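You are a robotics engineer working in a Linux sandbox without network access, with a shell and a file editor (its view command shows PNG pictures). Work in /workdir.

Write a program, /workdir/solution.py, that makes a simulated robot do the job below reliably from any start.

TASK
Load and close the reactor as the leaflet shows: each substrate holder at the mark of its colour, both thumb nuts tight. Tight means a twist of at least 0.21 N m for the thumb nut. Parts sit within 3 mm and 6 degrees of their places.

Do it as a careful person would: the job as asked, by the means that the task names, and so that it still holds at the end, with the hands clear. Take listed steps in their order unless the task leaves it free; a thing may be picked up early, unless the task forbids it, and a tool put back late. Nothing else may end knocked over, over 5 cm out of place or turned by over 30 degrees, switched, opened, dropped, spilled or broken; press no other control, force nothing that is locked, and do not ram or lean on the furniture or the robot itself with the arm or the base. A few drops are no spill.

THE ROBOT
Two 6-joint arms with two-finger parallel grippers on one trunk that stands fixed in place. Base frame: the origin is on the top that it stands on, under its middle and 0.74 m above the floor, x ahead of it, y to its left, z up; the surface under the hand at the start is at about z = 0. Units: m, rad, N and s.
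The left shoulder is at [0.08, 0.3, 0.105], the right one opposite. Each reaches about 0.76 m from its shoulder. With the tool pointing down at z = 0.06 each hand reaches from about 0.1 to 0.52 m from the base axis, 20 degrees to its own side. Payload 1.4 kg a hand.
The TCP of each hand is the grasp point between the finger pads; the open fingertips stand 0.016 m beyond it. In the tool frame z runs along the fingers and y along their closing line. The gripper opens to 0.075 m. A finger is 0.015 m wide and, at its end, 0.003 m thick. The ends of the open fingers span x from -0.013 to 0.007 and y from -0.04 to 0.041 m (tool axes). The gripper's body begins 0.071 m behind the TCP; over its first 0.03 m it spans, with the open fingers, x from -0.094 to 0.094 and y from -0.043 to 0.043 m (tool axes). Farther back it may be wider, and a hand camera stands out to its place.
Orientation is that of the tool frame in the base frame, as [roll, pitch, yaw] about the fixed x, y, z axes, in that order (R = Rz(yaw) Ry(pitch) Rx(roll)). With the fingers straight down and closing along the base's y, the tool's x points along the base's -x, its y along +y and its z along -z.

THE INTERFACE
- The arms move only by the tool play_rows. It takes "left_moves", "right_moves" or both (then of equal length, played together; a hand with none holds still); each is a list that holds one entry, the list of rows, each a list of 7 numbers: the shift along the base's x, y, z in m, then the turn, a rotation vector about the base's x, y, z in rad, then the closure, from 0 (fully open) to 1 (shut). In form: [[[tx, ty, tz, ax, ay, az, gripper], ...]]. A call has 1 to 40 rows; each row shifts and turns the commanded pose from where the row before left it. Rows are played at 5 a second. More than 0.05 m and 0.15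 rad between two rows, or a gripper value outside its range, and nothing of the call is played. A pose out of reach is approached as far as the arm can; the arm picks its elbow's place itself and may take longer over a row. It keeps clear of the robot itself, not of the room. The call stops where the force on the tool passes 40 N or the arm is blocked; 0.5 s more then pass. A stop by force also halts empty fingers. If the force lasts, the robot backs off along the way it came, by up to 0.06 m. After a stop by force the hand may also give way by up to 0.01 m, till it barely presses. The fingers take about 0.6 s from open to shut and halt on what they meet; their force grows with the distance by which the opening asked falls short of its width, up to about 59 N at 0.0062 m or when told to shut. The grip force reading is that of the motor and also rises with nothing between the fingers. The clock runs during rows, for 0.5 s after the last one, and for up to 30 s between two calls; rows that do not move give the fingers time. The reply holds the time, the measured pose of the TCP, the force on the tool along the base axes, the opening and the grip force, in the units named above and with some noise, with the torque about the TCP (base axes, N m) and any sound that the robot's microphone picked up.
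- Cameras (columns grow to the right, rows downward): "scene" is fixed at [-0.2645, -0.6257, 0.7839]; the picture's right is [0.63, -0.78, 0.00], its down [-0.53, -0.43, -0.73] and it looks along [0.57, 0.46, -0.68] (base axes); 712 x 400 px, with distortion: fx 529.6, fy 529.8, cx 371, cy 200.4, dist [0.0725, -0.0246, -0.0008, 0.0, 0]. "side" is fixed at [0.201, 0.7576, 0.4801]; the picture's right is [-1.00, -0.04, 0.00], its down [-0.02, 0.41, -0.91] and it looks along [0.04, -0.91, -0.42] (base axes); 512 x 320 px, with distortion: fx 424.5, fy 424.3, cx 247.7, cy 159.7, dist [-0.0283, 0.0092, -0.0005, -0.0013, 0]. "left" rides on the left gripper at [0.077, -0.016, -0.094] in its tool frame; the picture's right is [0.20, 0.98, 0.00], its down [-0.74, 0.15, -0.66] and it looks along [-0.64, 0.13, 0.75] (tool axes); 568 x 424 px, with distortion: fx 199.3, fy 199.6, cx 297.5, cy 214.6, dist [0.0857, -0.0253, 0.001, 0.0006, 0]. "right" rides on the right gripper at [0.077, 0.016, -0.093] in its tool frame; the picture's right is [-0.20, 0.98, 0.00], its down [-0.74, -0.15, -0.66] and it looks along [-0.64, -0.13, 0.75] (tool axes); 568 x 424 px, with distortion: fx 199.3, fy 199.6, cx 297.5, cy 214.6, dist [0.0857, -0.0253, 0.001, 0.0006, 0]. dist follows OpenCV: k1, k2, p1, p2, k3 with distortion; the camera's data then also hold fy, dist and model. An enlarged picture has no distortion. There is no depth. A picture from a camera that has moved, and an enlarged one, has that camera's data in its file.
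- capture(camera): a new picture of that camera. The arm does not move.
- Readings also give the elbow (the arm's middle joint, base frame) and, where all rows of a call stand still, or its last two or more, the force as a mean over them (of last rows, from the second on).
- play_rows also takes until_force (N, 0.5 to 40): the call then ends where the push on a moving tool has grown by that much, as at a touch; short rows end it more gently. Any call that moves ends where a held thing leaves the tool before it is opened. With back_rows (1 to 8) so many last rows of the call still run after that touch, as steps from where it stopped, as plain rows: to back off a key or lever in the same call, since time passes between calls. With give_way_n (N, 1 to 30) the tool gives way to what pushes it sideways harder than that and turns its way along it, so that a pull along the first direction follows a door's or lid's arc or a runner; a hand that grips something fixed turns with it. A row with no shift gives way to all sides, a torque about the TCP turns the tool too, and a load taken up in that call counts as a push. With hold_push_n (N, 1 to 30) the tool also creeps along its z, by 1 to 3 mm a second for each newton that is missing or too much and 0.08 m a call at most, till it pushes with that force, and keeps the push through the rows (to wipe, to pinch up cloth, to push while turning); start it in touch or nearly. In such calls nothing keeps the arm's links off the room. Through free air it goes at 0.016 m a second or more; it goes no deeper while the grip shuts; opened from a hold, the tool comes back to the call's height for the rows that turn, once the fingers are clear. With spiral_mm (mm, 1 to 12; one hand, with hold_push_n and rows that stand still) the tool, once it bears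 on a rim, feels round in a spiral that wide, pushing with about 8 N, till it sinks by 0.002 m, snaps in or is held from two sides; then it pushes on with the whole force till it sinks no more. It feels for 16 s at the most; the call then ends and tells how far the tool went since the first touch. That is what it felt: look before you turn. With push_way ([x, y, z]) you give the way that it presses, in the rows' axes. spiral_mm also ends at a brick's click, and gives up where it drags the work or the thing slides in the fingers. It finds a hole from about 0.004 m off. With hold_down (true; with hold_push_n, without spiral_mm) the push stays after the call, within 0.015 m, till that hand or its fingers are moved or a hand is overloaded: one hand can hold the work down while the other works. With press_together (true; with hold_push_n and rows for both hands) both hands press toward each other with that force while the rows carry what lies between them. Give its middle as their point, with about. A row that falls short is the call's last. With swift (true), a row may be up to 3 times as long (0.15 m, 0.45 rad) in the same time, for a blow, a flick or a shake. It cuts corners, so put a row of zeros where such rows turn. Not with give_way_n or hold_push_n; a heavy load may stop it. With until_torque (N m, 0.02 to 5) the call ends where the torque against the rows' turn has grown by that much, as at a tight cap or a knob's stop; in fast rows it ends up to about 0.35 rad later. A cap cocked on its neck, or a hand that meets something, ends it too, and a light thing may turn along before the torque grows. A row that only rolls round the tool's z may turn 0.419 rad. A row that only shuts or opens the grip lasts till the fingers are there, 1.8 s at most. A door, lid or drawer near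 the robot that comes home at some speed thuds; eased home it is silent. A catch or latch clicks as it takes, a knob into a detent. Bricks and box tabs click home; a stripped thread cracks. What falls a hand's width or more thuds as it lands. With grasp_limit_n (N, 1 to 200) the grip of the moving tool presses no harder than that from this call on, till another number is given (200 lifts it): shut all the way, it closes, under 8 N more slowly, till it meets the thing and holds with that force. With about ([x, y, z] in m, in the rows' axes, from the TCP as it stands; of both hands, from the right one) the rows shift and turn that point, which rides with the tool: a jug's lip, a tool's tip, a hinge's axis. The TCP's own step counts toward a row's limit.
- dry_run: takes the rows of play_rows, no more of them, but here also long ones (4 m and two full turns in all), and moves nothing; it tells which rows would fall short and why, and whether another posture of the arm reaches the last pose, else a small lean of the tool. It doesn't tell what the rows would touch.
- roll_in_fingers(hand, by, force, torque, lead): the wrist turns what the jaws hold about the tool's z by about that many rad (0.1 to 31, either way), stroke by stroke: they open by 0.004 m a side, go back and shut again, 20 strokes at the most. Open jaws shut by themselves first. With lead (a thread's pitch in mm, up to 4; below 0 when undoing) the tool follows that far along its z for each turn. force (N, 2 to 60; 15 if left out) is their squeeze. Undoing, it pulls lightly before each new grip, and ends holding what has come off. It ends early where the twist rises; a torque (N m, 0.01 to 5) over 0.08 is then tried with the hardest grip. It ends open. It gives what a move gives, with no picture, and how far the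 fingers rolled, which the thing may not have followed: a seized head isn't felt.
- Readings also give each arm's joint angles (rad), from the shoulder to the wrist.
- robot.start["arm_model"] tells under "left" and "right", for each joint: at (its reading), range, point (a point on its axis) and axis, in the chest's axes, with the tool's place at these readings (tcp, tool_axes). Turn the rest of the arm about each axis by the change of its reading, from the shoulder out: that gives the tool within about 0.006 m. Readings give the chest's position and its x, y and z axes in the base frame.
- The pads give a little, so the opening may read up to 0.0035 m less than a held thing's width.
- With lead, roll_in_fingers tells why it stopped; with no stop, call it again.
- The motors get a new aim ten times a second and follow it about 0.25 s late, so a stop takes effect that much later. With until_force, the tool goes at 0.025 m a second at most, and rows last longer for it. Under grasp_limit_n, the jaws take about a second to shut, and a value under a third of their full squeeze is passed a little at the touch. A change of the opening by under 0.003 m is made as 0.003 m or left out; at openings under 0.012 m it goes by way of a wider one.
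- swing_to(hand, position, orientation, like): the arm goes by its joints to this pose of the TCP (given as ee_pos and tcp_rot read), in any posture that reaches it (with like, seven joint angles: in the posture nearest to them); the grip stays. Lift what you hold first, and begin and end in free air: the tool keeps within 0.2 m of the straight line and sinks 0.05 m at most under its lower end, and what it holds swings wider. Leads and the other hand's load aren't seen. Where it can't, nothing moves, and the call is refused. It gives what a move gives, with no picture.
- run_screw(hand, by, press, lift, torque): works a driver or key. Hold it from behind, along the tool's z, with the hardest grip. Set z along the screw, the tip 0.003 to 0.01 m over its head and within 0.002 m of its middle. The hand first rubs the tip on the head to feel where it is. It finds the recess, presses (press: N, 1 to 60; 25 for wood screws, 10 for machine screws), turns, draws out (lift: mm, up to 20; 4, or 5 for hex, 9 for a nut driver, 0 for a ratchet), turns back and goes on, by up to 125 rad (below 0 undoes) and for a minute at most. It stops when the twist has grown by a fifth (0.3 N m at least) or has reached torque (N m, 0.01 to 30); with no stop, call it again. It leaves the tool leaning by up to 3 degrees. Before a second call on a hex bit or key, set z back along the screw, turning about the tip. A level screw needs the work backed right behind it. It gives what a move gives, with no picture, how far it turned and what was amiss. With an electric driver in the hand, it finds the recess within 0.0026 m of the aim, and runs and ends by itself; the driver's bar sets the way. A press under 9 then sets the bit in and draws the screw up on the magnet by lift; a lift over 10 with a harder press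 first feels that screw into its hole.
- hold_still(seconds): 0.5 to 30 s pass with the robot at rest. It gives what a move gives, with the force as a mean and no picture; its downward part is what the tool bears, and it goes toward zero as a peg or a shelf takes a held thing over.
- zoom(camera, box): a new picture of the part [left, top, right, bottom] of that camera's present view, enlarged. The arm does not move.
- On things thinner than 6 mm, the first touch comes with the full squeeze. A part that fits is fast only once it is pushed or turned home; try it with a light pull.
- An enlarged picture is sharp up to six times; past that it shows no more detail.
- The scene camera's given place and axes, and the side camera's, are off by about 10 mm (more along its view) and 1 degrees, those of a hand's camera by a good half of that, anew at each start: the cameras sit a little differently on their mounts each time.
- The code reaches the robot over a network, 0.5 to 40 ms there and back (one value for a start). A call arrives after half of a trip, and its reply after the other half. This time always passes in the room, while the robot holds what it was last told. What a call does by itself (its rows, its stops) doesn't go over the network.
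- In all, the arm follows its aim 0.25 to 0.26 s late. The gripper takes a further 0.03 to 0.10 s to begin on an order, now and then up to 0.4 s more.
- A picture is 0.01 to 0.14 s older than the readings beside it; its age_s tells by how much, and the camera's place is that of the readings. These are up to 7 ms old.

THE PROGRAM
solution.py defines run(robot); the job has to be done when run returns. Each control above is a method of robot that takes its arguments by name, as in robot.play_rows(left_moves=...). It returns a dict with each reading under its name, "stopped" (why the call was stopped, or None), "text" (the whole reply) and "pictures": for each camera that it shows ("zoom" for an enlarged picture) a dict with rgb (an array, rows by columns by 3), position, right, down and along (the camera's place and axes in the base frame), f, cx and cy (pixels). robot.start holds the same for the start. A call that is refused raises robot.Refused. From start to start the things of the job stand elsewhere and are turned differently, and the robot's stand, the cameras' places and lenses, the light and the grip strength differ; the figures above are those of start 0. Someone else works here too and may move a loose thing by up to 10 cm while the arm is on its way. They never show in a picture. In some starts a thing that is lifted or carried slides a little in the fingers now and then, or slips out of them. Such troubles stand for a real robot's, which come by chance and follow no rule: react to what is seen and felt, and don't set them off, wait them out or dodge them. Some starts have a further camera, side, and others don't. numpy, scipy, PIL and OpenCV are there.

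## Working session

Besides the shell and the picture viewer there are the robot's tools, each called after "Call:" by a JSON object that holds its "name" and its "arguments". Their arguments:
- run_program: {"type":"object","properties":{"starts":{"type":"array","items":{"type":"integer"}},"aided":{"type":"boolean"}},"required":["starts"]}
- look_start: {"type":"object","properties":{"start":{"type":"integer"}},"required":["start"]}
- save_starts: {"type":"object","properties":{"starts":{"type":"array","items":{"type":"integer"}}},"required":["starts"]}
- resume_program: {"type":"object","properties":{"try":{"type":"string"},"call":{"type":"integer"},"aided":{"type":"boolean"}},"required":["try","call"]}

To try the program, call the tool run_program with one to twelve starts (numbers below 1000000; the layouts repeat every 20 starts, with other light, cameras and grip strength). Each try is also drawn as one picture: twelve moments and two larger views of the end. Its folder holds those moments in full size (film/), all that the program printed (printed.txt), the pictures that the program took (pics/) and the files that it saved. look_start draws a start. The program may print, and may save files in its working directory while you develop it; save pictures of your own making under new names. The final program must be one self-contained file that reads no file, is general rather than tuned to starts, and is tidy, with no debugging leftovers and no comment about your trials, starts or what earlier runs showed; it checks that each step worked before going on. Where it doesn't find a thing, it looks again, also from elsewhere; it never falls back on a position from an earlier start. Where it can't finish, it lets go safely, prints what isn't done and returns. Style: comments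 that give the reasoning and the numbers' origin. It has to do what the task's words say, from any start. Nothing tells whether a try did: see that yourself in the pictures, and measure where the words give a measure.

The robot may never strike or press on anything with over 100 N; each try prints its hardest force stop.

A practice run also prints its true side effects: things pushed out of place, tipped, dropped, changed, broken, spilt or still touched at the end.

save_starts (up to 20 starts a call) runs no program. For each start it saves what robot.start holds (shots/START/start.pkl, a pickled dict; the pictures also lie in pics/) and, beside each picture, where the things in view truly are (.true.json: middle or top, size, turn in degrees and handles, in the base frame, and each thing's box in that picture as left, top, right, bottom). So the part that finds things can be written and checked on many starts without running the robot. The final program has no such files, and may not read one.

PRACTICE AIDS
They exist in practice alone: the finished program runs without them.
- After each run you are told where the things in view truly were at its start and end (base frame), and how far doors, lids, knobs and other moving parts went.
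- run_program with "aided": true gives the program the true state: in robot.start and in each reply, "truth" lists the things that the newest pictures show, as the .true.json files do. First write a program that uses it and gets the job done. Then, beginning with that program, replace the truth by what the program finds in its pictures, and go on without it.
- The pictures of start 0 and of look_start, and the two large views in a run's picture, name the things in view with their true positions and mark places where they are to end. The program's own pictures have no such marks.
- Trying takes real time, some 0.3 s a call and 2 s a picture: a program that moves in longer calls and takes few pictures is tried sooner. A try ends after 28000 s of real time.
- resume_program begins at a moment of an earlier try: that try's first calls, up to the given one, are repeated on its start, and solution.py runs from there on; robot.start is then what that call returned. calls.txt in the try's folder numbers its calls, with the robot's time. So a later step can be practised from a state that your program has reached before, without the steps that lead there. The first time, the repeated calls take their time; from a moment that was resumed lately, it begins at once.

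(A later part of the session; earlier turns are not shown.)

```bash
cd /workdir && cat src/65_stock.py src/68_plan.py
```

```text
# ---------------------------------------------------------------------------------------------
# Taking stock of the parts
# ---------------------------------------------------------------------------------------------

# Middles of overlapping views that cover the table as far as the arms reach, in an order that
# keeps the ways short.
STATIONS = np.array([(x, y, 0.02) for x, y in (
    (0.26, 0.1), (0.43, 0.1), (0.43, 0.3), (0.26, 0.3), (0.26, 0.5), (0.42, 0.5),
    (0.42, -0.5), (0.26, -0.5), (0.26, -0.3), (0.42, -0.3), (0.43, -0.1), (0.26, -0.1))])
RISER = Shape(5).box(6, 31, 8, 20)


class Store(Workplace):
    def loose_parts(self, kind=None):
        return [part for part in self.parts if part.place is None and kind in (None, part.kind)]

    def levels(self, points):
        """The height of the table, board or block under each point."""
        levels = np.zeros(len(points))
        for body in self.boards + [self.block]:
            local = apply(inverse(body.frame), points)
            for solid in body.shape.solids:
                local[:, 2] = solid.middle[2]
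                levels = np.maximum(levels, (solid.distance(local) < 0) * solid.corners[:, 2].max())
        return levels

    @staticmethod
    def level_at(view, point):
        """The height of the ground around the point, judged by how much of it is wood."""
        pixels = view.project(disc(point, 0.05))[None]
        wood = view.sample(pixels, view.masks['board'].astype(np.uint8)).sum()
        return BOARD_TOP * min(wood / max(view.sample(pixels, view.bare).sum(), 1), 1)

    @staticmethod
    def rest(part, eye, levels):
        """A picture tells distance least well: slide the part along the line of sight onto the
        nearest of the levels, unless it clearly lies on something higher."""
        drop = min(part.corners[:, 2].min() - np.array(levels), key=abs)
        if drop < 7 * MM:
            part.frame = shifted(part.frame, (part.at - eye) * drop / (eye - part.at)[2])
        dbg('  drop', drop * 1e3)  #DBG

    def find_boards(self, views):
        fine = cv2.resize(GRID, None, fx=5, fy=5) + BOARD_TOP * UP
        wood = np.zeros(fine.shape[:2], np.uint8)
        for view in views:
            mask = cv2.morphologyEx(view.masks['board'].astype(np.uint8), cv2.MORPH_OPEN, np.ones((7, 7)))
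            wood |= view.sample(view.project(fine), mask) & view.contains(fine)
        self.boards = []
        for outline in cv2.findContours(wood, cv2.RETR_EXTERNAL, cv2.CHAIN_APPROX_SIMPLE)[0]:
            places = fine[outline[:, 0, 1], outline[:, 0, 0], :2] / MM
            middle, (length, width), degrees = cv2.minAreaRect(places.astype(np.float32))
            if min(length, width) > 100:
                self.boards.append(Body(Shape(5).box(length / 2, width / 2, 0, BOARD_TOP / MM),
                                        pose(rot(UP * degrees * DEG), np.append(middle, 0) * MM)))
        for bar in self.loose_parts(BAR):
            under = pose(rot(UP * heading(bar.frame[:3, 0])), bar.at * [1, 1, 0])
            self.boards += [Body(RISER, under @ pose(at=side * 0.06 * EX)) for side in (-1, 1)]

    def carve_heaps(self, views):
        """Nothing stands as high as a line of sight that reaches the bare table or a board."""
        ceiling = self.heaps.copy()
        for view in views:
            bare = cv2.erode(view.bare, np.ones((9, 9)))
            for height in np.arange(0, 0.16, CELL):
                points = GRID + height * UP
                clear = view.contains(points) & (view.sample(view.project(points), bare) > 0)
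                ceiling[clear] = np.minimum(ceiling[clear], height)
        for body in self.bodies():  # these are kept clear of by their shapes
            cells = ((apply(body.frame, body.shape.skin) - GRID[0, 0])[:, :2] / CELL).round().astype(int)
            ceiling[tuple(np.clip(cells, 0, np.array(ceiling.shape) - 1).T)] = 0
        ceiling = cv2.morphologyEx(ceiling, cv2.MORPH_OPEN, np.ones((3, 3)))
        self.heaps = np.minimum(ceiling, STEEPEST * CELL * depth_in(ceiling > 0))
        feet = GRID[..., 0] < 0.145  # here are only the flat plates that the arms stand on
        self.heaps[feet] = np.minimum(self.heaps[feet], 0.02)

    def forget(self, part):
        self.parts.remove(part)
        self.lost_at = part.at

    def forget_gone(self, view):
        """Forget the loose parts in whose places the view shows bare ground. Returns them."""
        gone = [part for part in self.loose_parts() if view.contains(part.corners).all()
                and view.bare[silhouette(view, [part])].mean() > 0.65]
        for part in gone:
            self.forget(part)
        dbg('gone', [(part.name, part.at) for part in gone]) if gone else None  #DBG
        return gone

    def take_stock(self, station, slant=0.0):
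        """Look down on the station and bring the list of parts up to date. Returns the view."""
        arm, area = self.arm_near(station), disc(station, 0.15)
        self.face(arm, area, (0.26, 0.36), (0, slant + 25 * DEG), lambda sights: abs(np.arccos(sights[:, 2]) - slant))
        view = sort_pixels(arm.look(area, 0.01))
        keep('overview', station)  #DBG
        self.forget_gone(view)
        for tint, kinds, middle, ridge in spots_in(view, self.bodies(self.boards)):
            beyond = view.on_level(view.project(middle[None]), 0)
            if middle[0] < 0.11 or any(part.hides(view.at, beyond, 3 * MM)[0] for part in self.parts):
                continue
            bars = [Part(BAR, frame) for frame in bar_frames(ridge) if BAR in kinds]
            part, level = None, self.level_at(view, middle)
            if bars:
                close = sort_pixels(arm.look(np.vstack([bar.corners for bar in bars]), 0.015))
                part = likeliest(close, bars, 0.01, self.bodies(self.boards))
                keep('spot', (tint, [BAR.name], middle, ridge))  #DBG
            kinds = [kind for kind in kinds if kind is not BAR]
            if kinds and not part:
                close = sort_pixels(arm.look(middle[None], 0.065))
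                part = recognise(close, kinds, middle, level, self.bodies(self.boards))
                keep('spot', (tint, [kind.name for kind in kinds], middle, level))  #DBG
            if part and stands_out(close, part, tint):
                part.colour = tint if part.kind is HOLDER else None
                dbg('found', part.name, part.at * 1e3, part.axis, part.support)  #DBG
                self.parts.append(part)
                self.rest(part, view.at, [RISER_TOP if part.kind is BAR else level])
        return view

    def survey(self):
        views = [self.take_stock(station) for station in STATIONS]
        self.find_boards(views)
        self.carve_heaps(views)

    def colour_for(self, kind, x):
        return self.colours[BORES.index(x)] if kind is HOLDER else None

    def lacking(self):
        needed = collections.Counter((kind, self.colour_for(kind, x)) for kind, x in LEAFLET)
        return needed - collections.Counter((part.kind, part.colour) for part in self.parts)

    def search(self):
        """Look for the lacking parts, outward from where one was last missed; then once more, aslant."""
        near = np.clip(self.lost_at, STATIONS.min(0) - [0.04, 0.08, 0], STATIONS.max(0) + [0.04, 0.08, 0])
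        stations = [near] + sorted(STATIONS, key=lambda station: norm(station - near))
        for slant, station in itertools.product((0, 30 * DEG), stations):
            if self.lacking():
                self.carve_heaps([self.take_stock(station + CHANCE.uniform(-0.03, 0.03, 3) * [1, 1, 0], slant)])

    def inspect(self, part):
        """Make sure how the part lies. That shows best from close by, at 45 degrees to its axis."""
        arm, others = self.arm_near(part.at), self.bodies(self.boards + [part])

        def askew(sights):
            return np.abs(np.arccos(np.abs(sights @ part.axis)) - 45 * DEG)

        for _ in range(3):
            self.face(arm, part.corners, (0.15, 0.32), (10 * DEG, 55 * DEG), askew, others)
            view = sort_pixels(arm.look(part.corners, 0.025))
            point = part.at + CAP * part.axis * (part.kind is HOLDER)
            keep('inspect', (part.kind.name, part.frame, self.levels([point])[0]))  #DBG
            seen = None if part.kind is BAR else recognise(view, [part.kind], point, self.levels([point])[0], others)
            seen = likeliest(view, [Part(part.kind, shifted(part.frame, UP * rise * MM)) for rise in (0, -5, 5, -10, 10)],
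                             0.1, others, seen)
            if seen:
                part.frame = seen.frame
                self.rest(part, view.at, self.levels(apply(part.frame, part.shape.skin)))
                dbg('inspected', part.name, part.at * 1e3, part.axis, seen.support)  #DBG
                if askew(unit(view.at - part.at)) < 25 * DEG:
                    return
        if not seen:
            self.forget(part)
            raise Trouble(f'the {part.name} is not where it was')


# ---------------------------------------------------------------------------------------------
# Planning how to hold a part
# ---------------------------------------------------------------------------------------------

ROOM_TO_PICK = 16 * MM  # by how much the fingers stand wider than the part
ROOM_TO_LET_GO = 7 * MM
LEANS = np.arange(-115, 116, 5) * DEG
REGRIP = 4.0  # the cost of setting a part down and taking it anew


def grasp(kind, lean):
    """The tool's pose in a part's frame, leant about the fingers' closing line. The part's axis
    runs through the middle of the pads' stretch that touches it. That stretch lies at the part's
    end, for between a holder's ends there is glass."""
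    tool = pose(rot(EY * (math.pi + lean))) @ pose(at=(-0.5 * MM, 0, max(kind.bite / 2, 5 * MM) - FINGERTIP))
    _, back, front, _, _ = FINGER[-1]
    lowest = apply(tool, [(back * MM, 0, FINGERTIP), (front * MM, 0, FINGERTIP)])[:, 2].min()
    return shifted(tool, UP * (kind.half - kind.bite - lowest))


def around(frame, kind):
    """The frames that a part could as well have."""
    return np.vstack([frame @ end @ turns_about(2, np.zeros(3), kind.turns) for end in kind.ends])


def awkwardness(room, tools, opening, stroke=0.015, thinning=1):
    """The cost of each tool pose: infinite where the hand does not fit, or cannot rise by stroke."""
    arm, costs = room.arm, np.full(tools.shape[:-2], math.inf)
    downward = tools[..., 2, 2] < -0.3
    tools = tools[downward]
    joints, raised = arm.joints_for(tools), arm.joints_for(pose(at=UP * stroke) @ tools)
    spare = np.minimum(arm.linkage.spare(joints), arm.linkage.spare(raised))
    wide, gap = np.zeros((2, len(tools)))
    good = (spare > 0.06) & (np.abs(joints[:, 5]) < arm.linkage.range[5, 1] - 0.27)  # room for a twist
    wide[good] = room.arm_gap(joints[good], with_fingers=False)
    good = wide > 4 * MM
    skin = hand_shape(opening).skin[::thinning]
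    margins = np.clip(-0.1 * skin[:, 2], 0, 5 * MM)  # only the fingertips are guided by sight
    good[good] = room.gap(spread(tools[good], skin), margins, horizon=2 * MM) > 0.8 * MM
    # Raised a little, the fingertips are clear of what the part stands on, and the gap that is
    # left is the one to its neighbours.
    gap[good] = room.gap(spread(tools[good], skin) + 10 * MM * UP, horizon=12 * MM)
    cost = (5 * MM / np.maximum(gap, MM)) ** 3 + (6 * MM / np.maximum(wide, MM)) ** 2 + (0.06 / spare) ** 2
    cost += (np.maximum(1.15 - raised[:, 2], 0) / 0.15) ** 2  # a stretched arm is clumsy and feels forces poorly
    cost += 2 * (1 + tools[:, 2, 2]) + 8 * tools[:, 2, 1] ** 2  # best from above, closing level
    costs[downward] = np.where(gap > 2.5 * MM, cost, math.inf)
    return costs


def seating_costs(room, kind, seat, holds):
    """The tool poses with which each hold could put the part home, and their costs."""
    tools = around(shifted(seat, 4 * MM * UP), kind) @ holds[..., None, :, :]
    costs = awkwardness(room, tools, kind.width + ROOM_TO_LET_GO, kind.entry - kind.seat + 2 * MM)
    if kind is NUT:  # it is turned on by one notch before it is let go
        costs = np.maximum(costs, np.roll(costs, 1, axis=-1))
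    return tools, costs + (np.arccos(np.clip(-tools[..., 2, 2], -1, 1)) / (16 * DEG)) ** 2


def settling_angle(kind, frame):
    """How far from the frame a part may be tilted when it is let go: under half of what topples it."""
    topples = math.atan2(kind.width / 2, kind.half)
    return 0.45 * (topples if abs(frame[2, 2]) > 0.5 else math.pi / 2 - topples) * (kind is not BAR) + 0.01


class Planner(Store):
    def seat(self, kind, x):
        """A part's frame when it is home, x along the block."""
        return self.block.frame @ pose(at=(x, 0, kind.seat + kind.half))

    def free_places(self, part, count=9):
        """Level places with room around them, well apart; those on the way to the block first."""
        points = GRID[(np.abs(GRID[..., 0] - 0.33) < 0.16) & (np.abs(GRID[..., 1]) < 0.5)]
        cloud, size = self.room(self.arms[0], [part]).tree.data, norm(part.shape.corners.max(0))
        room = cKDTree(cloud[cloud[:, 2] > BOARD_TOP + MM, :2]).query(points[:, :2])[0] - size
        levels = np.array([self.levels(points + offset) for offset in disc(np.zeros(3), size + 5 * MM)])
        detour = sum(np.linalg.norm(points - body.at, axis=1) for body in (part, self.block))
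        merit = np.where((np.ptp(levels, axis=0) == 0) & (room > 0.01), 1 + np.minimum(room, 0.06) - 0.1 * detour, 0)
        places = []
        while merit.any() and len(places) < count:
            places.append(points[merit.argmax()] + levels[0, merit.argmax()] * UP)
            merit[np.linalg.norm(points - places[-1], axis=1) < 0.08] = 0
        return places

    def stopovers(self, part):
        """For each way to set the part down at a free place, the frames that it could as well have."""
        kind, ways = part.kind, []
        for place in self.free_places(part):
            headings = [rot(UP * angle) for angle in np.arange(0, 360, 30) * DEG]
            if kind is BAR:
                ways += [around(pose(turn, place + kind.half * UP), kind) for turn in headings[:6]]
            else:
                ways.append(around(pose(at=place + kind.half * UP), kind)[::len(kind.turns) // 12])
                ways += [pose(turn @ rot(EY * math.pi / 2), place + kind.width / 2 * UP)
                         @ turns_about(2, np.zeros(3), np.array([0, math.pi])) for turn in headings]
        return ways

    def plan(self, part, x):
        """The next move toward having the part home at x: the arm, its hold on the part, and
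        where to set the part down, or None if it can go straight in. A part that lies on its side
        or its head, or that the fitting arm cannot reach, needs one to three such stopovers."""
        kind, rooms = part.kind, [self.room(arm, [part], alone=True) for arm in self.arms]
        holds = np.array([[end @ grasp(kind, lean) for lean in LEANS] for end in (np.eye(4), FLIP)])
        opening = kind.width + ROOM_TO_PICK
        # Costs are tabled by arm, by the end that is held, and by lean.
        tools = around(part.frame, kind) @ holds[:, :, None]
        picks = np.array([awkwardness(room, tools, opening) for room in rooms])
        home = np.array([seating_costs(room, kind, self.seat(kind, x), holds)[1].min(-1) for room in rooms])
        onward, ways = home[None], [None]
        if (picks.min(-1) + home).min() > picks.min() + home.min() + REGRIP:
            ways += self.stopovers(part)
            takes = np.array([[awkwardness(room, frames @ holds[:, :, None], opening, thinning=3).min(-1)
                               for room in rooms] for frames in ways[1:]]).reshape(-1, *home.shape)
            # Setting a part down tilted needs the tool pose of a neighbouring lean.
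            tilts = np.abs(LEANS - LEANS[:, None]) / np.reshape(
                [settling_angle(kind, frames[0]) for frames in ways[1:]], (-1, 1, 1, 1, 1))
            puts = (takes[..., None, :] + np.where(tilts > 1, math.inf, 2 * tilts ** 2)).min(-1)
            for _ in range(3):
                later = (takes + onward.min(0)).min((1, 2, 3), keepdims=True)
                onward = np.vstack([home[None], puts + REGRIP + later])
        totals = picks + onward.min(0)[..., None]
        side, end, lean, turn = np.unravel_index(totals.argmin(), totals.shape)
        if totals.min() == math.inf:
            raise Trouble(f'there is no way to take the {part.name} to its place')
        way = ways[onward[:, side, end, lean].argmin()]
        dbg('plan', part.name, self.arms[side].name, 'cost', totals.min(), 'end', end, 'lean', LEANS[lean] / DEG, None if way is None else (way[0][:3, 3], way[0][:3, 2]))  #DBG
        self.last_plan = totals.min(), end, LEANS[lean] / DEG  #DBG
        return self.arms[side], inverse(part.frame) @ tools[end, lean, turn], None if way is None else way[0]

    def landing(self, arm, frame):
        """The best tool pose for setting the held part down at the frame, as it is held now."""
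        kind, most = arm.held.kind, settling_angle(arm.held.kind, frame)
        tilts = np.linspace(-1.3, 1.3, 11) * most  # the part may have pivoted since the plan was made
        frames = around(frame, kind) @ np.array([pose(rot(arm.grip[1, :3] * tilt)) for tilt in tilts])[:, None]
        lowest = spread(frames, kind.shape.corners)[..., 2].min(-1)
        frames[..., 2, 3] += apply(frame, kind.shape.corners)[:, 2].min() - lowest
        tools = frames @ inverse(arm.grip)
        costs = awkwardness(self.room(arm), pose(at=2 * MM * UP) @ tools, kind.width + ROOM_TO_PICK)
        costs += 2 * (tilts[:, None] / most) ** 2
        if costs.min() == math.inf:
            raise Trouble(f'the {arm.held.name} cannot be set down as it is held')
        return tools.reshape(-1, 4, 4)[costs.argmin()]
```

```bash
cd /workdir && cat src/70_handle.py
```

```text
# ---------------------------------------------------------------------------------------------
# Picking up and putting down
# ---------------------------------------------------------------------------------------------

class Handler(Planner):
    def over(self, room, tool, least):
        """Joint angles above the pose, high enough to travel from, or else as clear as can be."""
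        postures = [room.arm.within_reach(shifted(tool, UP * least))]
        with contextlib.suppress(Trouble):
            for height in np.arange(least + 0.01, 0.2, 0.01):
                postures.append(room.arm.within_reach(shifted(tool, UP * height)))
        return postures[np.minimum(room.arm_gap(np.array(postures)), 0.012).argmax()]

    def rise(self, arm, least=0.03):
        arm.glide(arm.tool_at(self.over(self.room(arm), arm.tool, least)), 8 * MM)

    def approach(self, arm, tool, opening):
        """Bring the empty hand over the pose."""
        self.park(self.other(arm))
        room = self.room(arm)
        arm.closure = 1 - opening / FULL_OPENING
        room.go_to_first([self.over(room, tool, 0.04)])

    def pick(self, arm, part, hold):
        """Come down on the part in two stages, looking before each, and grip it."""
        kind, opening = part.kind, part.kind.width + ROOM_TO_PICK
        self.approach(arm, part.frame @ hold, opening)
        for gone in self.forget_gone(sort_pixels(arm.look(part.corners, 0.09))):
            raise Trouble(f'the {gone.name} has been moved')
        fingers = apply(part.frame @ hold, hand_shape(opening).corners)
        height = part.corners[:, 2].max() - fingers[:, 2].min() + 5 * MM
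        for doubt, above, tolerance in ((8 * MM, height, 2.5 * MM), (2 * MM, 0.0, 1.5 * MM)):
            view, before = arm.look(part.corners, 0.02), part.frame
            share = refit([view], part, leeway([doubt, doubt, 1 * MM], [0.005, 0.005, 0.02]), 5 * MM,
                          [view.hand] + self.bodies([part]), good=0.9)
            dbg('pick', part.name, share, step_between(before, part.frame) * 1e3)  #DBG
            keep('pick', (kind.name, part.frame))  #DBG
            if share < 0.55:
                raise Trouble(f'the {part.name} does not lie as it did')
            tool = part.frame @ hold
            between_fingers = UP - tool[2, 1] * tool[:3, 1]
            arm.settle(shifted(tool, between_fingers * above / between_fingers[2]), tolerance)
        arm.set_fingers(0)
        if not kind.fills(arm.opening):
            arm.set_fingers(opening)
            raise Trouble(f'the fingers have missed the {part.name}')
        # The pads centre the part between them and turn it square.
        grip = inverse(arm.tool) @ part.frame
        dbg('gripped', arm.opening, step_between(inverse(hold), grip) * 1e3)  #DBG
        arm.grip = pose(turn_onto((grip @ hold)[:3, 1], EY) @ grip[:3, :3], grip[:3, 3] * [1, 0, 1])
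        arm.carry(part)

    def let_go(self, arm, room):
        part = arm.held
        part.frame = arm.tool @ arm.grip
        arm.carry(None)
        arm.set_fingers(part.kind.width + room)
        self.rise(arm)

    def set_down(self, arm, frame):
        """Carry the held part to the frame and leave it there."""
        part, room = arm.held, self.room(arm)
        tool = self.landing(arm, frame)
        self.rise(arm)
        room.go_to_first([self.over(room, tool, 0.03)])
        self.see_grip(arm, arm.look(apply(arm.tool @ arm.grip, part.shape.corners), 0.015), anew=True)
        tool = self.landing(arm, frame)
        arm.settle(shifted(tool, 8 * MM * UP), 3 * MM)
        arm.glide(shifted(tool, -2.5 * MM * UP), 3 * MM, in_touch=True)
        arm.relax()
        self.let_go(arm, ROOM_TO_PICK)
        part.frame = pose(frame[:3, :3], np.append(part.at[:2], frame[2, 3]))

    def take_bearings(self, arm, points):
        """Correct the hand's pose by where the block shows, with the parts that sit snugly in it.
        Returns a close view of the points."""
        snug = [part for part in self.parts if part.place is not None and part.kind not in (HOLDER, NUT)]
        block = joined([self.block] + snug)
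        wide, close = arm.look(block.corners, 0.01), arm.look(points, 0.012)
        others = [each.hand() for each in self.arms] + self.bodies([self.block] + snug)
        others += [Body(each.held.shape, each.tool @ each.grip) for each in self.arms if each.held]
        fresh = np.array_equal(arm.drift, np.eye(4))
        share = refit([wide, close], block, leeway(4 * MM, 0.015), 5 * MM, others, good=0.9 if fresh else 0.75)
        dbg('bearings', arm.name, share, step_between(self.block.frame, block.frame) * 1e3)  #DBG
        if share < 0.5:
            raise Trouble('the block is not where it was')
        correction = self.block.frame @ inverse(block.frame)
        arm.drift = correction @ arm.drift
        for thing in (close, close.hand):
            thing.frame = correction @ thing.frame
        close.correction = correction  #DBG
        return close

    def see_grip(self, arm, view, anew):
        """Find how the part sits in the fingers: it can pivot about their closing line, and slide."""
        part, tool = arm.held, view.hand.frame
        expected, others = tool @ arm.grip, [view.hand] + self.bodies()
        pads = tool @ pose(at=(0, 0, FINGERTIP - part.kind.bite / 2))
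        loose = leeway([3 * MM, 0.5 * MM, 2 * MM], [0.01, 0.1, 0.02], tool[:3, :3])
        # One picture tells distance poorly, so once that is known it is left alone if possible.
        line = np.append(unit(expected[:3, 3] - view.at), [0, 0, 0])
        searches = [(loose + np.outer(line, line) / (0.2 * MM) ** 2, (-1, 0, 1), [(0, 0)]),
                    (loose, (-7, -5, -3, -2, -1, 0, 1, 2, 3, 5, 7), [(0, 0), (0, 2), (0, 4), (0, 7), (-2, 0), (2, 0), (-4, 0), (4, 0)])]
        best = (-1.0, None)
        for weight, pivots, slides in searches[anew:]:
            for pivot, (aside, out) in itertools.product(pivots, slides):
                part.frame = pads @ pose(rot(EY * 0.035 * pivot), (aside * MM, 0, out * MM)) @ inverse(pads) @ expected
                fit([view], [part], {part: weight}, COARSE_TO_FINE[-3:], others)
                step = step_between(expected, part.frame)
                # Rims lie close together and are easily mixed up: in doubt the part has not moved.
                score = support(view, part, others, 0.3 * MM)[0] - min(norm(step[3:]) + 10 * norm(step[:3]), 0.1)
                best = max(best, (score, part.frame), key=lambda found: found[0])
            if best[0] > 0.65:
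                break
        dbg('grip', best[0], step_between(arm.grip, inverse(tool) @ best[1]) * 1e3)  #DBG
        if best[0] < 0.3:
            raise Trouble(f'it does not show how the {part.name} is held')
        part.frame = best[1]
        arm.grip = inverse(tool) @ part.frame

    def call_watcher(self, arm):
        """Have the other hand look at the held part from the side."""
        watcher, corners = self.other(arm), apply(arm.tool @ arm.grip, arm.held.shape.corners)
        unsure = (self.block.frame[:3, 0] if arm.held.kind is BAR
                  else unit((arm.tool @ arm.mount)[:3, 3] - corners.mean(0)))
        self.face(watcher, corners, (0.2, 0.38), (45 * DEG, 75 * DEG), lambda sights: 0.7 * (sights @ unsure) ** 2,
                  [arm.hand()])
        self.take_bearings(watcher, corners - 0.02 * UP)

    def ask_watcher(self, arm):
        """Correct the hand's pose by where the other hand sees the held part: above all along the
        line of sight of its own camera, and for the bar in every way."""
        part, before = arm.held, arm.held.frame
        view = self.other(arm).look(part.corners, 0.02)
        own_sight = turn_onto(UP, (arm.tool @ arm.mount)[:3, 3] - part.at)
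        loose = leeway(4 * MM, 0.02) if part.kind is BAR else leeway([1 * MM, 1 * MM, 3 * MM], 0.005, own_sight)
        share = refit([view], part, loose, 5 * MM if part.kind is BAR else 2 * MM,
                      [view.hand, arm.hand()] + self.bodies(), good=0.9, across=view.frame[:3, :3])
        dbg('watch', share, step_between(before, part.frame) * 1e3, 'from', unit(view.at - part.at), norm(view.at - part.at))  #DBG
        keep('watch', (part.kind.name, part.frame, self.block.frame, arm.hand().frame, before))  #DBG
        if share > 0.55:
            arm.drift = part.frame @ inverse(before) @ arm.drift
        return share > 0.55

    def sight(self, arm, anew=False):
        """See where the hand is over the block, and how the part sits in the fingers."""
        kind, corners = arm.held.kind, apply(arm.tool @ arm.grip, arm.held.shape.corners)
        # The bar hides the block from the hand that holds it.
        view = arm.look(corners, 0.012) if kind is BAR else self.take_bearings(arm, np.vstack([corners, corners - 0.02 * UP]))
        self.see_grip(arm, view, anew)
        if kind is not BAR: keep('sight', (kind.name, inverse(view.correction) @ arm.held.frame, inverse(view.correction) @ self.block.frame))  #DBG
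        for _ in range(3):
            if self.other(arm).parked or self.ask_watcher(arm):
                return
            self.call_watcher(arm)
            arm.held.frame = arm.tool @ arm.grip
        self.park(self.other(arm))

    def bring(self, arm, hold, x):
        """Bring the held part to just over its place."""
        self.park(self.other(arm))
        kind, room = arm.held.kind, self.room(arm)
        tools, costs = seating_costs(room, kind, self.seat(kind, x), hold)
        if costs.min() == math.inf:
            raise Trouble(f'the {arm.held.name} cannot be put in as it is held')
        tool, depth = tools[costs.argmin()], kind.entry - kind.seat
        self.rise(arm)
        room.go_to_first([self.over(room, tool, depth + 0.02)])
        arm.glide(shifted(tool, UP * (depth + 10 * MM)))
        self.sight(arm, anew=True)

    def misalignment(self, arm, x):
        """The middle of the held part's underside, and the step that would take it to where it
        begins to enter."""
        part, block = arm.held, self.block
        part.frame = arm.tool @ arm.grip
        axis = part.axis * np.sign(part.axis[2])
        foot = part.at - part.kind.half * axis
        if part.kind is BAR:
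            turn = min((step_between(part.frame, frame)[3:] for frame in around(block.frame, BAR)), key=norm)
        else:
            turn = rotvec(turn_onto(axis, block.axis))
        miss = np.append(apply(block.frame, (x, 0, part.kind.entry)) - foot, turn)
        dbg(' miss', miss * 1e3, [(t['centre'], t['tilt']) for t in self.robot.last.get('truth') or [] if 'centre' in t and norm(t['centre'] - part.at) < 0.012])  #DBG
        return foot, miss

    def line_up(self, arm, x, aim):
        """Hover about 5 mm up, so that a dip would land the part at aim from its place."""
        for _ in range(10):
            foot, miss = self.misalignment(arm, x)
            height, way = -miss[2], arm.dip_way(foot)
            landing = miss + aim - height * way
            off = norm(landing[:2]) + abs(landing[5]) * STUDS[1]
            if not 2 * MM < height < 9 * MM or off > 4 * MM or norm(landing[3:5]) > 0.03:
                arm.shift(foot, miss + aim - 5 * MM * way)
                self.sight(arm)
            elif off > 0.6 * MM:
                dbg('NUDGE', landing * 1e3)  #DBG
                arm.nudge(foot, landing, arm.held.kind is BAR)
            else:
                break

    def press_home(self, arm, x):
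        """Lower the part; wherever it sticks, work it to and fro and push a little harder.
        Tells whether it got past the rim."""
        kind, push, before, step = arm.held.kind, 0, 0.0, 7 * MM
        limit = 25 if kind in (LINER, LID) else 5  # only these two are push fits
        for _ in range(20):
            self.sight(arm)
            foot, miss = self.misalignment(arm, x)
            depth, left = miss[2], kind.entry - kind.seat - miss[2]
            stuck = depth - before < 0.6 * step
            if left < 3 * MM and push >= min(limit, 10) and depth - before < 1.5 * MM:
                break
            if stuck and depth < 3 * MM and (push >= min(limit, 10) or norm(miss[:2]) > 1.8 * MM):
                return False
            if left < -4 * MM or depth - before < 1 * MM and push >= limit:
                break
            push = min(push + 5 * (stuck or left < 3 * MM and push < 10), limit)
            dbg('PUSH', push)  #DBG
            before, step = depth, np.clip(left, 2 * MM, 8 * MM if push else 14 * MM)
            miss[:2] *= depth < 5 * MM or not (push or kind is BAR)  # from then on the bore or stud guides it
            miss[2] = -step if depth > 3 * MM else -4 * MM
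            if push and kind is not BAR:
                arm.wiggle(foot, miss, push)
            else:
                arm.shift(foot, miss, push=push, in_touch=True)
        arm.relax()
        self.sight(arm)
        self.misalignment(arm, x)  #DBG
        return depth > 3 * MM

    def start_thread(self, arm, x):
        """Press the nut lightly onto the stud's tip, where it centres itself, and turn it so that
        the thread catches. Tells whether it got there."""
        for _ in range(3):
            self.sight(arm)
            foot, miss = self.misalignment(arm, x)
            if norm(miss[:2]) > 2.2 * MM:
                break
            on_tip = miss[2] > 0.8 * MM and norm(miss[:2]) < 1.3 * MM
            miss[2], miss[5] = min(miss[2] - 2 * MM, 0), -NUT.turns[1] * on_tip
            arm.shift(foot, miss, push=3)
            if on_tip:
                arm.relax()
                self.sight(arm); self.misalignment(arm, x)  #DBG
                return True
        return False

    def dip_in(self, arm, x):
        """Line the held part up and dip it in. If it lands on the rim, lift it and aim a little aside.
        The other hand watches from then on, and from the start at the studs, which are hard to see."""
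        kind, aim = arm.held.kind, np.zeros(6)
        for attempt in range(7):
            if attempt in (2, 4) or attempt == 0 and kind.entry == STUD_TOP:
                self.call_watcher(arm)
                self.sight(arm)
            self.line_up(arm, x, aim)
            foot, miss = self.misalignment(arm, x)
            above = arm.tool
            dbg('DIP', attempt)  #DBG
            arm.dip(foot, -miss[2], 4 * MM if kind is NUT else 7 * MM)
            if self.start_thread(arm, x) if kind is NUT else self.press_home(arm, x):
                return
            arm.glide(above, in_touch=True)
            self.sight(arm)
            aim[:3] = 0.6 * MM * math.sqrt(attempt) * rot(UP * 2.4 * attempt)[0]  # a sunflower spiral
        raise Trouble(f'the {arm.held.name} does not go in')

    def is_partly_in(self, arm, x):
        miss = self.misalignment(arm, x)[1]
        return norm(miss[:2]) < 5 * MM and miss[2] > 3 * MM and norm(miss[3:]) < 10 * DEG

    def insert(self, arm, hold, x):
        """Put the part that has just been gripped in its place, and let go of it."""
        if self.is_partly_in(arm, x):
            self.press_home(arm, x)
        else:
            self.bring(arm, hold, x)
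            slid = step_between(inverse(hold), arm.grip)
            if norm(slid[:3]) > 6 * MM or norm(slid[3:]) > 6 * DEG:
                self.bring(arm, inverse(arm.grip), x)
            self.dip_in(arm, x)
        self.let_go(arm, ROOM_TO_LET_GO)

    def height_on_axis(self, view, part, seat, expected):
        """The height of the part's underside if the view shows it on the vertical through its seat."""
        kind, others, best = part.kind, [arm.hand() for arm in self.arms] + self.bodies([part]), (0.5, math.inf)
        heights = np.arange(min(kind.seat, NUT_DOWN), kind.entry + MM, 1.5 * MM)
        for height, turn in itertools.product([expected, *heights], (0, 10, 20) if kind is NUT else (0,)):
            guess = Part(kind, seat @ pose(rot(UP * turn * DEG), UP * (height - kind.seat)))
            fit([view], [guess], {guess: leeway([0.3 * MM, 0.3 * MM, 2 * MM], [0.01, 0.01, 0.1])},
                COARSE_TO_FINE[-4:], others)
            share, length = support(view, guess, others)
            seen = guess.at[2] - kind.half
            score = share * min(length / 25, 1) - min(20 * abs(seen - expected), 0.1)
            if score > best[0]: self.seat_guess = guess.frame  #DBG
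            best = max(best, (score, seen))
        dbg('SEAT', part.name, best[0], (best[1] - expected) * 1e3, step_between(seat, getattr(self, 'seat_guess', seat)) * 1e3)  #DBG
        keep('seat', (kind.name, inverse(view.correction) @ getattr(self, 'seat_guess', seat), inverse(view.correction) @ self.block.frame))  #DBG
        return best[1]

    def check_place(self, arm, part, x, expected):
        """See whether the part is at x with its underside at the expected height; in doubt, also
        from elsewhere. One that stands proud of its seat still counts as loose."""
        kind, seat, seen = part.kind, self.seat(part.kind, x), []
        corners = apply(seat, kind.shape.corners)
        span = np.vstack([corners, corners + UP * (kind.entry - kind.seat)])
        span = span[span[:, 2] > BLOCK_TOP]
        part.frame = shifted(seat, UP * (expected - kind.seat))
        arm = arm if self.other(arm).parked else self.other(arm)  # a watching hand sees it better
        while len(seen) < 3 and all(abs(height - expected) > 2.5 * MM for height in seen):
            if seen:
                last = unit((arm.tool @ arm.mount)[:3, 3] - part.at)
                self.face(arm, span, (0.17, 0.3), (25 * DEG, 55 * DEG), lambda sights: sights @ last,
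                          self.bodies([part, self.block]))
            seen.append(self.height_on_axis(self.take_bearings(arm, span), part, seat, expected))
        height = expected if abs(seen[-1] - expected) <= 2.5 * MM else np.median(seen)
        if height == math.inf:
            self.forget(part)
            raise Trouble(f'the {part.name} is not in its place')
        part.frame = shifted(seat, UP * (height - kind.seat))
        part.place = x if height <= kind.seat else None
```

```bash
cd /workdir && cat src/75_nuts.py src/80_job.py; cat build.sh; cat dev/smoke.py
```

```text
# ---------------------------------------------------------------------------------------------
# Screwing the nuts down
# ---------------------------------------------------------------------------------------------

PITCH = 1.25 * MM / (2 * math.pi)  # M8, per radian
NUT_OPENING = 46 * MM
# The task asks for 0.21 N m; the joints' friction adds up to 0.15 N m to the reading.
TIGHT = 0.48
# The pads slip on the knurl at about 0.018 N m for each newton, so this grip cannot overdo it.
NUT_SQUEEZE = 38


class Fitter(Handler):
    def plan_strokes(self, nut):
        """The arm with the longest clockwise stroke on the nut, its tool pose at the start of that
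        stroke (from the nut's middle), and the stroke's angle."""
        best, notch = (0.0, None), 5 * DEG
        for arm in self.arms:
            room = self.room(arm, [nut], alone=True)
            for lean in np.arange(-45, 46, 5) * DEG:
                holds = turns_about(2, np.zeros(3), -np.arange(0, 4 * math.pi, notch)) @ grasp(NUT, lean)
                tools = pose(at=nut.at) @ holds
                joints = arm.joints_for(tools)
                good = (arm.linkage.spare(joints) > 0.07) & (joints[:, 2] > 0.95)
                good[good] = room.arm_gap(joints[good], with_fingers=False) > 8 * MM
                good[good] = room.gap(spread(tools[good], hand_shape(NUT_OPENING).skin)) > 4 * MM
                first = 0
                for last in range(len(good)):
                    first = first if good[last] else last + 1
                    stroke = (last - first) * notch
                    score = stroke * math.cos(1.5 * lean)
                    best = max(best, (score, arm, holds[min(first, last)], stroke), key=lambda way: way[0])
        if best[0] < 20 * DEG:
            raise Trouble('no arm can turn the thumb nut')
        dbg('ARC', best[1].name, best[3] / DEG, angle_between(best[2][:3, 2], -UP) / DEG)  #DBG
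        return best[1:]

    def screw(self, nut):
        """Run the nut down to its spring pack or, once it is there, give it up to two thirds of a turn.
        Tells whether it got tight."""
        arm, hold, stroke = self.plan_strokes(nut)
        lowest = min(NUT_DOWN, nut.at[2] - NUT.half - 0.8 * MM)

        def turn(start, end, gripping):
            angles = np.linspace(start, end, math.ceil(abs(end - start) / 0.125) + 1)[1:]
            tools = turns_about(2, nut.at, -angles) @ pose(at=nut.at) @ hold
            tools[:, 2, 3] -= gripping * PITCH * (angles - start)
            # A light push helps the thread to catch.
            arm.steer(arm.joints_for(tools), gripping, 3 * (gripping and to_go(NUT_DOWN) > 7 * math.pi))
            nut.frame = moved(nut.frame, -gripping * (end - start) * np.append(PITCH * UP, UP))

        def to_go(height):
            return (nut.at[2] - NUT.half - height) / PITCH

        self.approach(arm, pose(at=nut.at) @ hold, NUT_OPENING)
        self.take_bearings(arm, nut.corners)
        arm.settle(pose(at=nut.at) @ hold, 1.5 * MM)
        angle, twist, squeeze = 0.0, 0.0, NUT_SQUEEZE
        while twist < TIGHT and to_go(lowest) > 0:
            if angle:
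                turn(angle, 0, False)
            angle = 0.0
            arm.set_fingers(0, squeeze)
            if not NUT.fills(arm.opening):
                raise Trouble('the fingers have missed the thumb nut')
            while twist < TIGHT and to_go(lowest) > 0 and angle < stroke - DEG:
                # The twist can only be read at rest, so the last half turn is made in small steps.
                step = min(max(to_go(NUT_DOWN) - 1, 3 * DEG if twist > 0.2 else 8 * DEG), stroke - angle)
                turn(angle, angle + step, True)
                angle, twist, before = angle + step, arm.torque[2], twist
                dbg('TQ', round(twist * 100), arm.force.round(), round(arm.opening * 1e4), round(angle / DEG), round(nut.at[2] * 1e3, 2))  #DBG
                if before > 0.3 and twist < before - 0.08:  # the pads have slipped
                    squeeze += 8
                    arm.set_fingers(0, squeeze)
            arm.set_fingers(NUT_OPENING)
        self.rise(arm)
        self.check_place(arm, nut, nut.place, nut.at[2] - NUT.half)
        if twist >= TIGHT and to_go(NUT_DOWN + 1.5 * MM) > 0:
            raise Trouble('the thumb nut binds before it is down')
        return twist >= TIGHT


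# ---------------------------------------------------------------------------------------------
# The job
# ---------------------------------------------------------------------------------------------

PATIENCE = 14  # moves and mishaps allowed for each of the leaflet's steps


class Job(Fitter):
    def __init__(self, robot):
        super().__init__(robot)
        self.surveyed = False
        self.in_work = None  # the part last taken in hand, and its place
        # Tightening one nut eases the other, so the nuts take turns until three in a row are tight.
        self.turns_at_nuts, self.tight_in_a_row = 0, 0

    def undone(self):
        fitted = {(part.kind, part.place) for part in self.parts}
        return [step for step in LEAFLET if step not in fitted]

    def move_part(self, kind, x):
        """Take a part of the kind to its place, or one stopover nearer to it."""
        parts = [part for part in self.loose_parts(kind) if part.colour == self.colour_for(kind, x)]
        if not parts:
            raise Trouble(f'a {kind.name} is nowhere to be seen')
        # Near and upright ones go first, which makes room for the awkward ones.
        part = min(parts, key=lambda part: norm(part.at - self.seat(kind, x)[:3, 3]) - 0.3 * part.axis[2])
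        if norm((part.at - self.seat(kind, x)[:3, 3])[:2]) > MM:
            self.inspect(part)
        arm, hold, stopover = self.plan(part, x)
        self.pick(arm, part, hold)
        self.in_work = part, x
        if stopover is None:
            self.insert(arm, hold, x)
            self.check_place(arm, part, x, kind.seat)
        else:
            self.set_down(arm, stopover)
        if kind is NUT and part.place is not None:
            self.screw(part)  # on the stud's tip it is easily knocked off

    def tighten(self):
        x = STUDS[self.turns_at_nuts % 2]
        nut = next(part for part in self.parts if (part.kind, part.place) == (NUT, x))
        self.in_work = nut, x
        self.tight_in_a_row = self.tight_in_a_row + 1 if self.screw(nut) else 0
        self.turns_at_nuts += 1

    def advance(self):
        """Do the next thing that is to be done."""
        if not self.colours:
            self.calibrate()
        elif not self.surveyed:
            self.survey()
            self.surveyed = True
            self.search()
        elif self.undone():
            self.move_part(*self.undone()[0])
        else:
            self.tighten()
        self.in_work = None
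        snapshot(self)  #DBG

    def put_aside(self, arm):
        """Set the held part down at the nearest free place, upright if the grip allows."""
        frames = [way[0] for way in self.stopovers(arm.held)]
        for frame in sorted(frames, key=lambda frame: norm(frame[:3, 3] - arm.tool[:3, 3]) - frame[2, 2]):
            with contextlib.suppress(Trouble):
                self.landing(arm, frame)
                break
        else:
            raise Trouble(f'there is nowhere to put the {arm.held.name} down')
        self.set_down(arm, frame)

    def free_hands(self):
        """Leave whatever is in the fingers where it is safe, and get clear of things."""
        for arm in self.arms:
            arm.relax()
            if arm.held and not arm.held.kind.fills(arm.opening):  # it has slipped out
                arm.held.frame = arm.tool @ arm.grip
                self.forget(arm.held)
                arm.carry(None)
            if arm.held and self.is_partly_in(arm, self.in_work[1]):
                self.let_go(arm, ROOM_TO_LET_GO)
            elif arm.held:
                self.put_aside(arm)
            elif arm.closure == 1:
                arm.set_fingers(max(arm.opening + ROOM_TO_LET_GO, 0.03))
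            if self.room(arm).arm_gap(arm.joints) < 0.01:
                self.rise(arm)

    def recover(self):
        """After a mishap: free the hands, and look how things stand now."""
        self.free_hands()
        if self.in_work:
            part, x = self.in_work
            arm = self.check_block()
            self.in_work = None
            if norm((part.at - self.seat(part.kind, x)[:3, 3])[:2]) < 0.02:  # it may have got home all the same
                self.parts += [part] * (part not in self.parts)
                self.check_place(arm, part, x, part.kind.seat if part.place is None else part.at[2] - part.kind.half)
        if self.surveyed:
            self.search()

    def work(self):
        tries, upset = collections.Counter(), False
        while self.undone() or self.tight_in_a_row < 3:
            stage = self.surveyed, len(self.undone())
            tries[stage] += 1
            if tries[stage] > PATIENCE:
                return
            try:
                if upset:
                    self.recover()
                self.advance()
                upset = False
            except (Trouble, self.robot.Refused) as trouble:
                print(f'Looking again: {trouble}.')
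                dbg('TROUBLE', trouble, '>'.join(f.name for f in __import__('traceback').extract_tb(trouble.__traceback__)))  #DBG
                upset = True

    def finish(self):
        """Draw both hands back, and tell how far the job has got."""
        for _ in range(3):
            with contextlib.suppress(Trouble, self.robot.Refused):
                self.free_hands()
                for arm in self.arms:
                    self.park(arm)
                break
        undone = collections.Counter(kind.name for kind, _ in self.undone())
        for name, count in undone.items():
            print(f'Not done: {count} x {name} not in place.')
        if self.tight_in_a_row < 3:
            print('Not done: the thumb nuts are not tight.')
        elif not undone:
            print('The reactor is loaded and closed.')


def run(robot):
    robot = Log(robot)  #DBG
    job = Job(robot)
    try:
        for arm in job.arms:  # up and back from the parts, before anything is known of them
            with contextlib.suppress(Halted):
                arm.follow([np.append(-0.25, PARKED[1:])])
        job.work()
    finally:
        job.finish()
#!/bin/bash
# ./build.sh final | ./build.sh [extra files appended after src]
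cd /workdir
if [ "$1" = final ]; then cat src/*.py | grep -v '#DBG$' > solution.py; else cat src/*.py "$@" > solution.py; fi
python -m py_compile solution.py && wc -l solution.py
"""flow test with a purely kinematic robot and blind vision"""
import sys;sys.path.insert(0,'/workdir/dev')
import dv;from dv import *
d=sys.argv[1];w=world(d,cls=Job);w.surveyed=True
class R:
    class Refused(Exception): pass
    def __init__(s): s.start=w.robot.start;s.last={};s.T={a.name:a.linkage.forward(a.command) for a in w.arms};s.t=0;s.n=0
    def play_rows(s,**kw):
        a=[a for a in w.arms if a.name+'_moves' in kw][0];h=a.name;q=a.joints
        for r in kw[h+'_moves'][0]:
            assert norm(r[:3])<=.05 and norm(r[3:6])<=.15;s.T[h]=moved(s.T[h],np.array(r[:6]));s.t+=.2;c=a.linkage.backward(s.T[h]);q=np.clip(q,c-a.DRAG,c+a.DRAG)
        s.t+=.5;s.n+=1;k=(w.undone()or[(NUT,)])[0][0]
        if a.held and w.in_work:
            F=a.tool_at(q)@a.grip;S=w.seat(k,w.in_work[1])
            if norm((F-S)[:2,3])<.03 and F[2,3]<S[2,3]: q=a.joints_for(shifted(a.tool_at(q),(S-F)[:3,3]))
        tq=.5*(bool(w.in_work) and w.in_work[0].kind is NUT and w.in_work[0].at[2]<.1171)
        return {h+'_joint angles':np.insert(q,2,0),h+'_width':max(.075*(1-r[6]),k.width-.001),h+'_contact_force':[0]*3,h+'_moment':[0,0,tq],h+'_finger_force':0,'stopped':None,'text':''}
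    def zoom(s,**kw): s.n+=1;return {'pictures':{'zoom':dict(rgb=np.full((42,56,3),128,np.uint8),f=20,cx=28,cy=21)}}
rb=w.robot=R()
for a in w.arms: a.robot=rb
dv.support=lambda *a,**k:(1.,100);dv.fit=lambda v,b,f,*a:{t:np.eye(6) for t in f};w.inspect=lambda p:None;w.search=lambda:None;w.check_block=lambda:w.arms[1]
dv._dbg_file[0]=open('/tmp/smoke.txt','w');dv.keep=lambda *a:None
w.work();w.finish();print(rb.t,rb.n)
```

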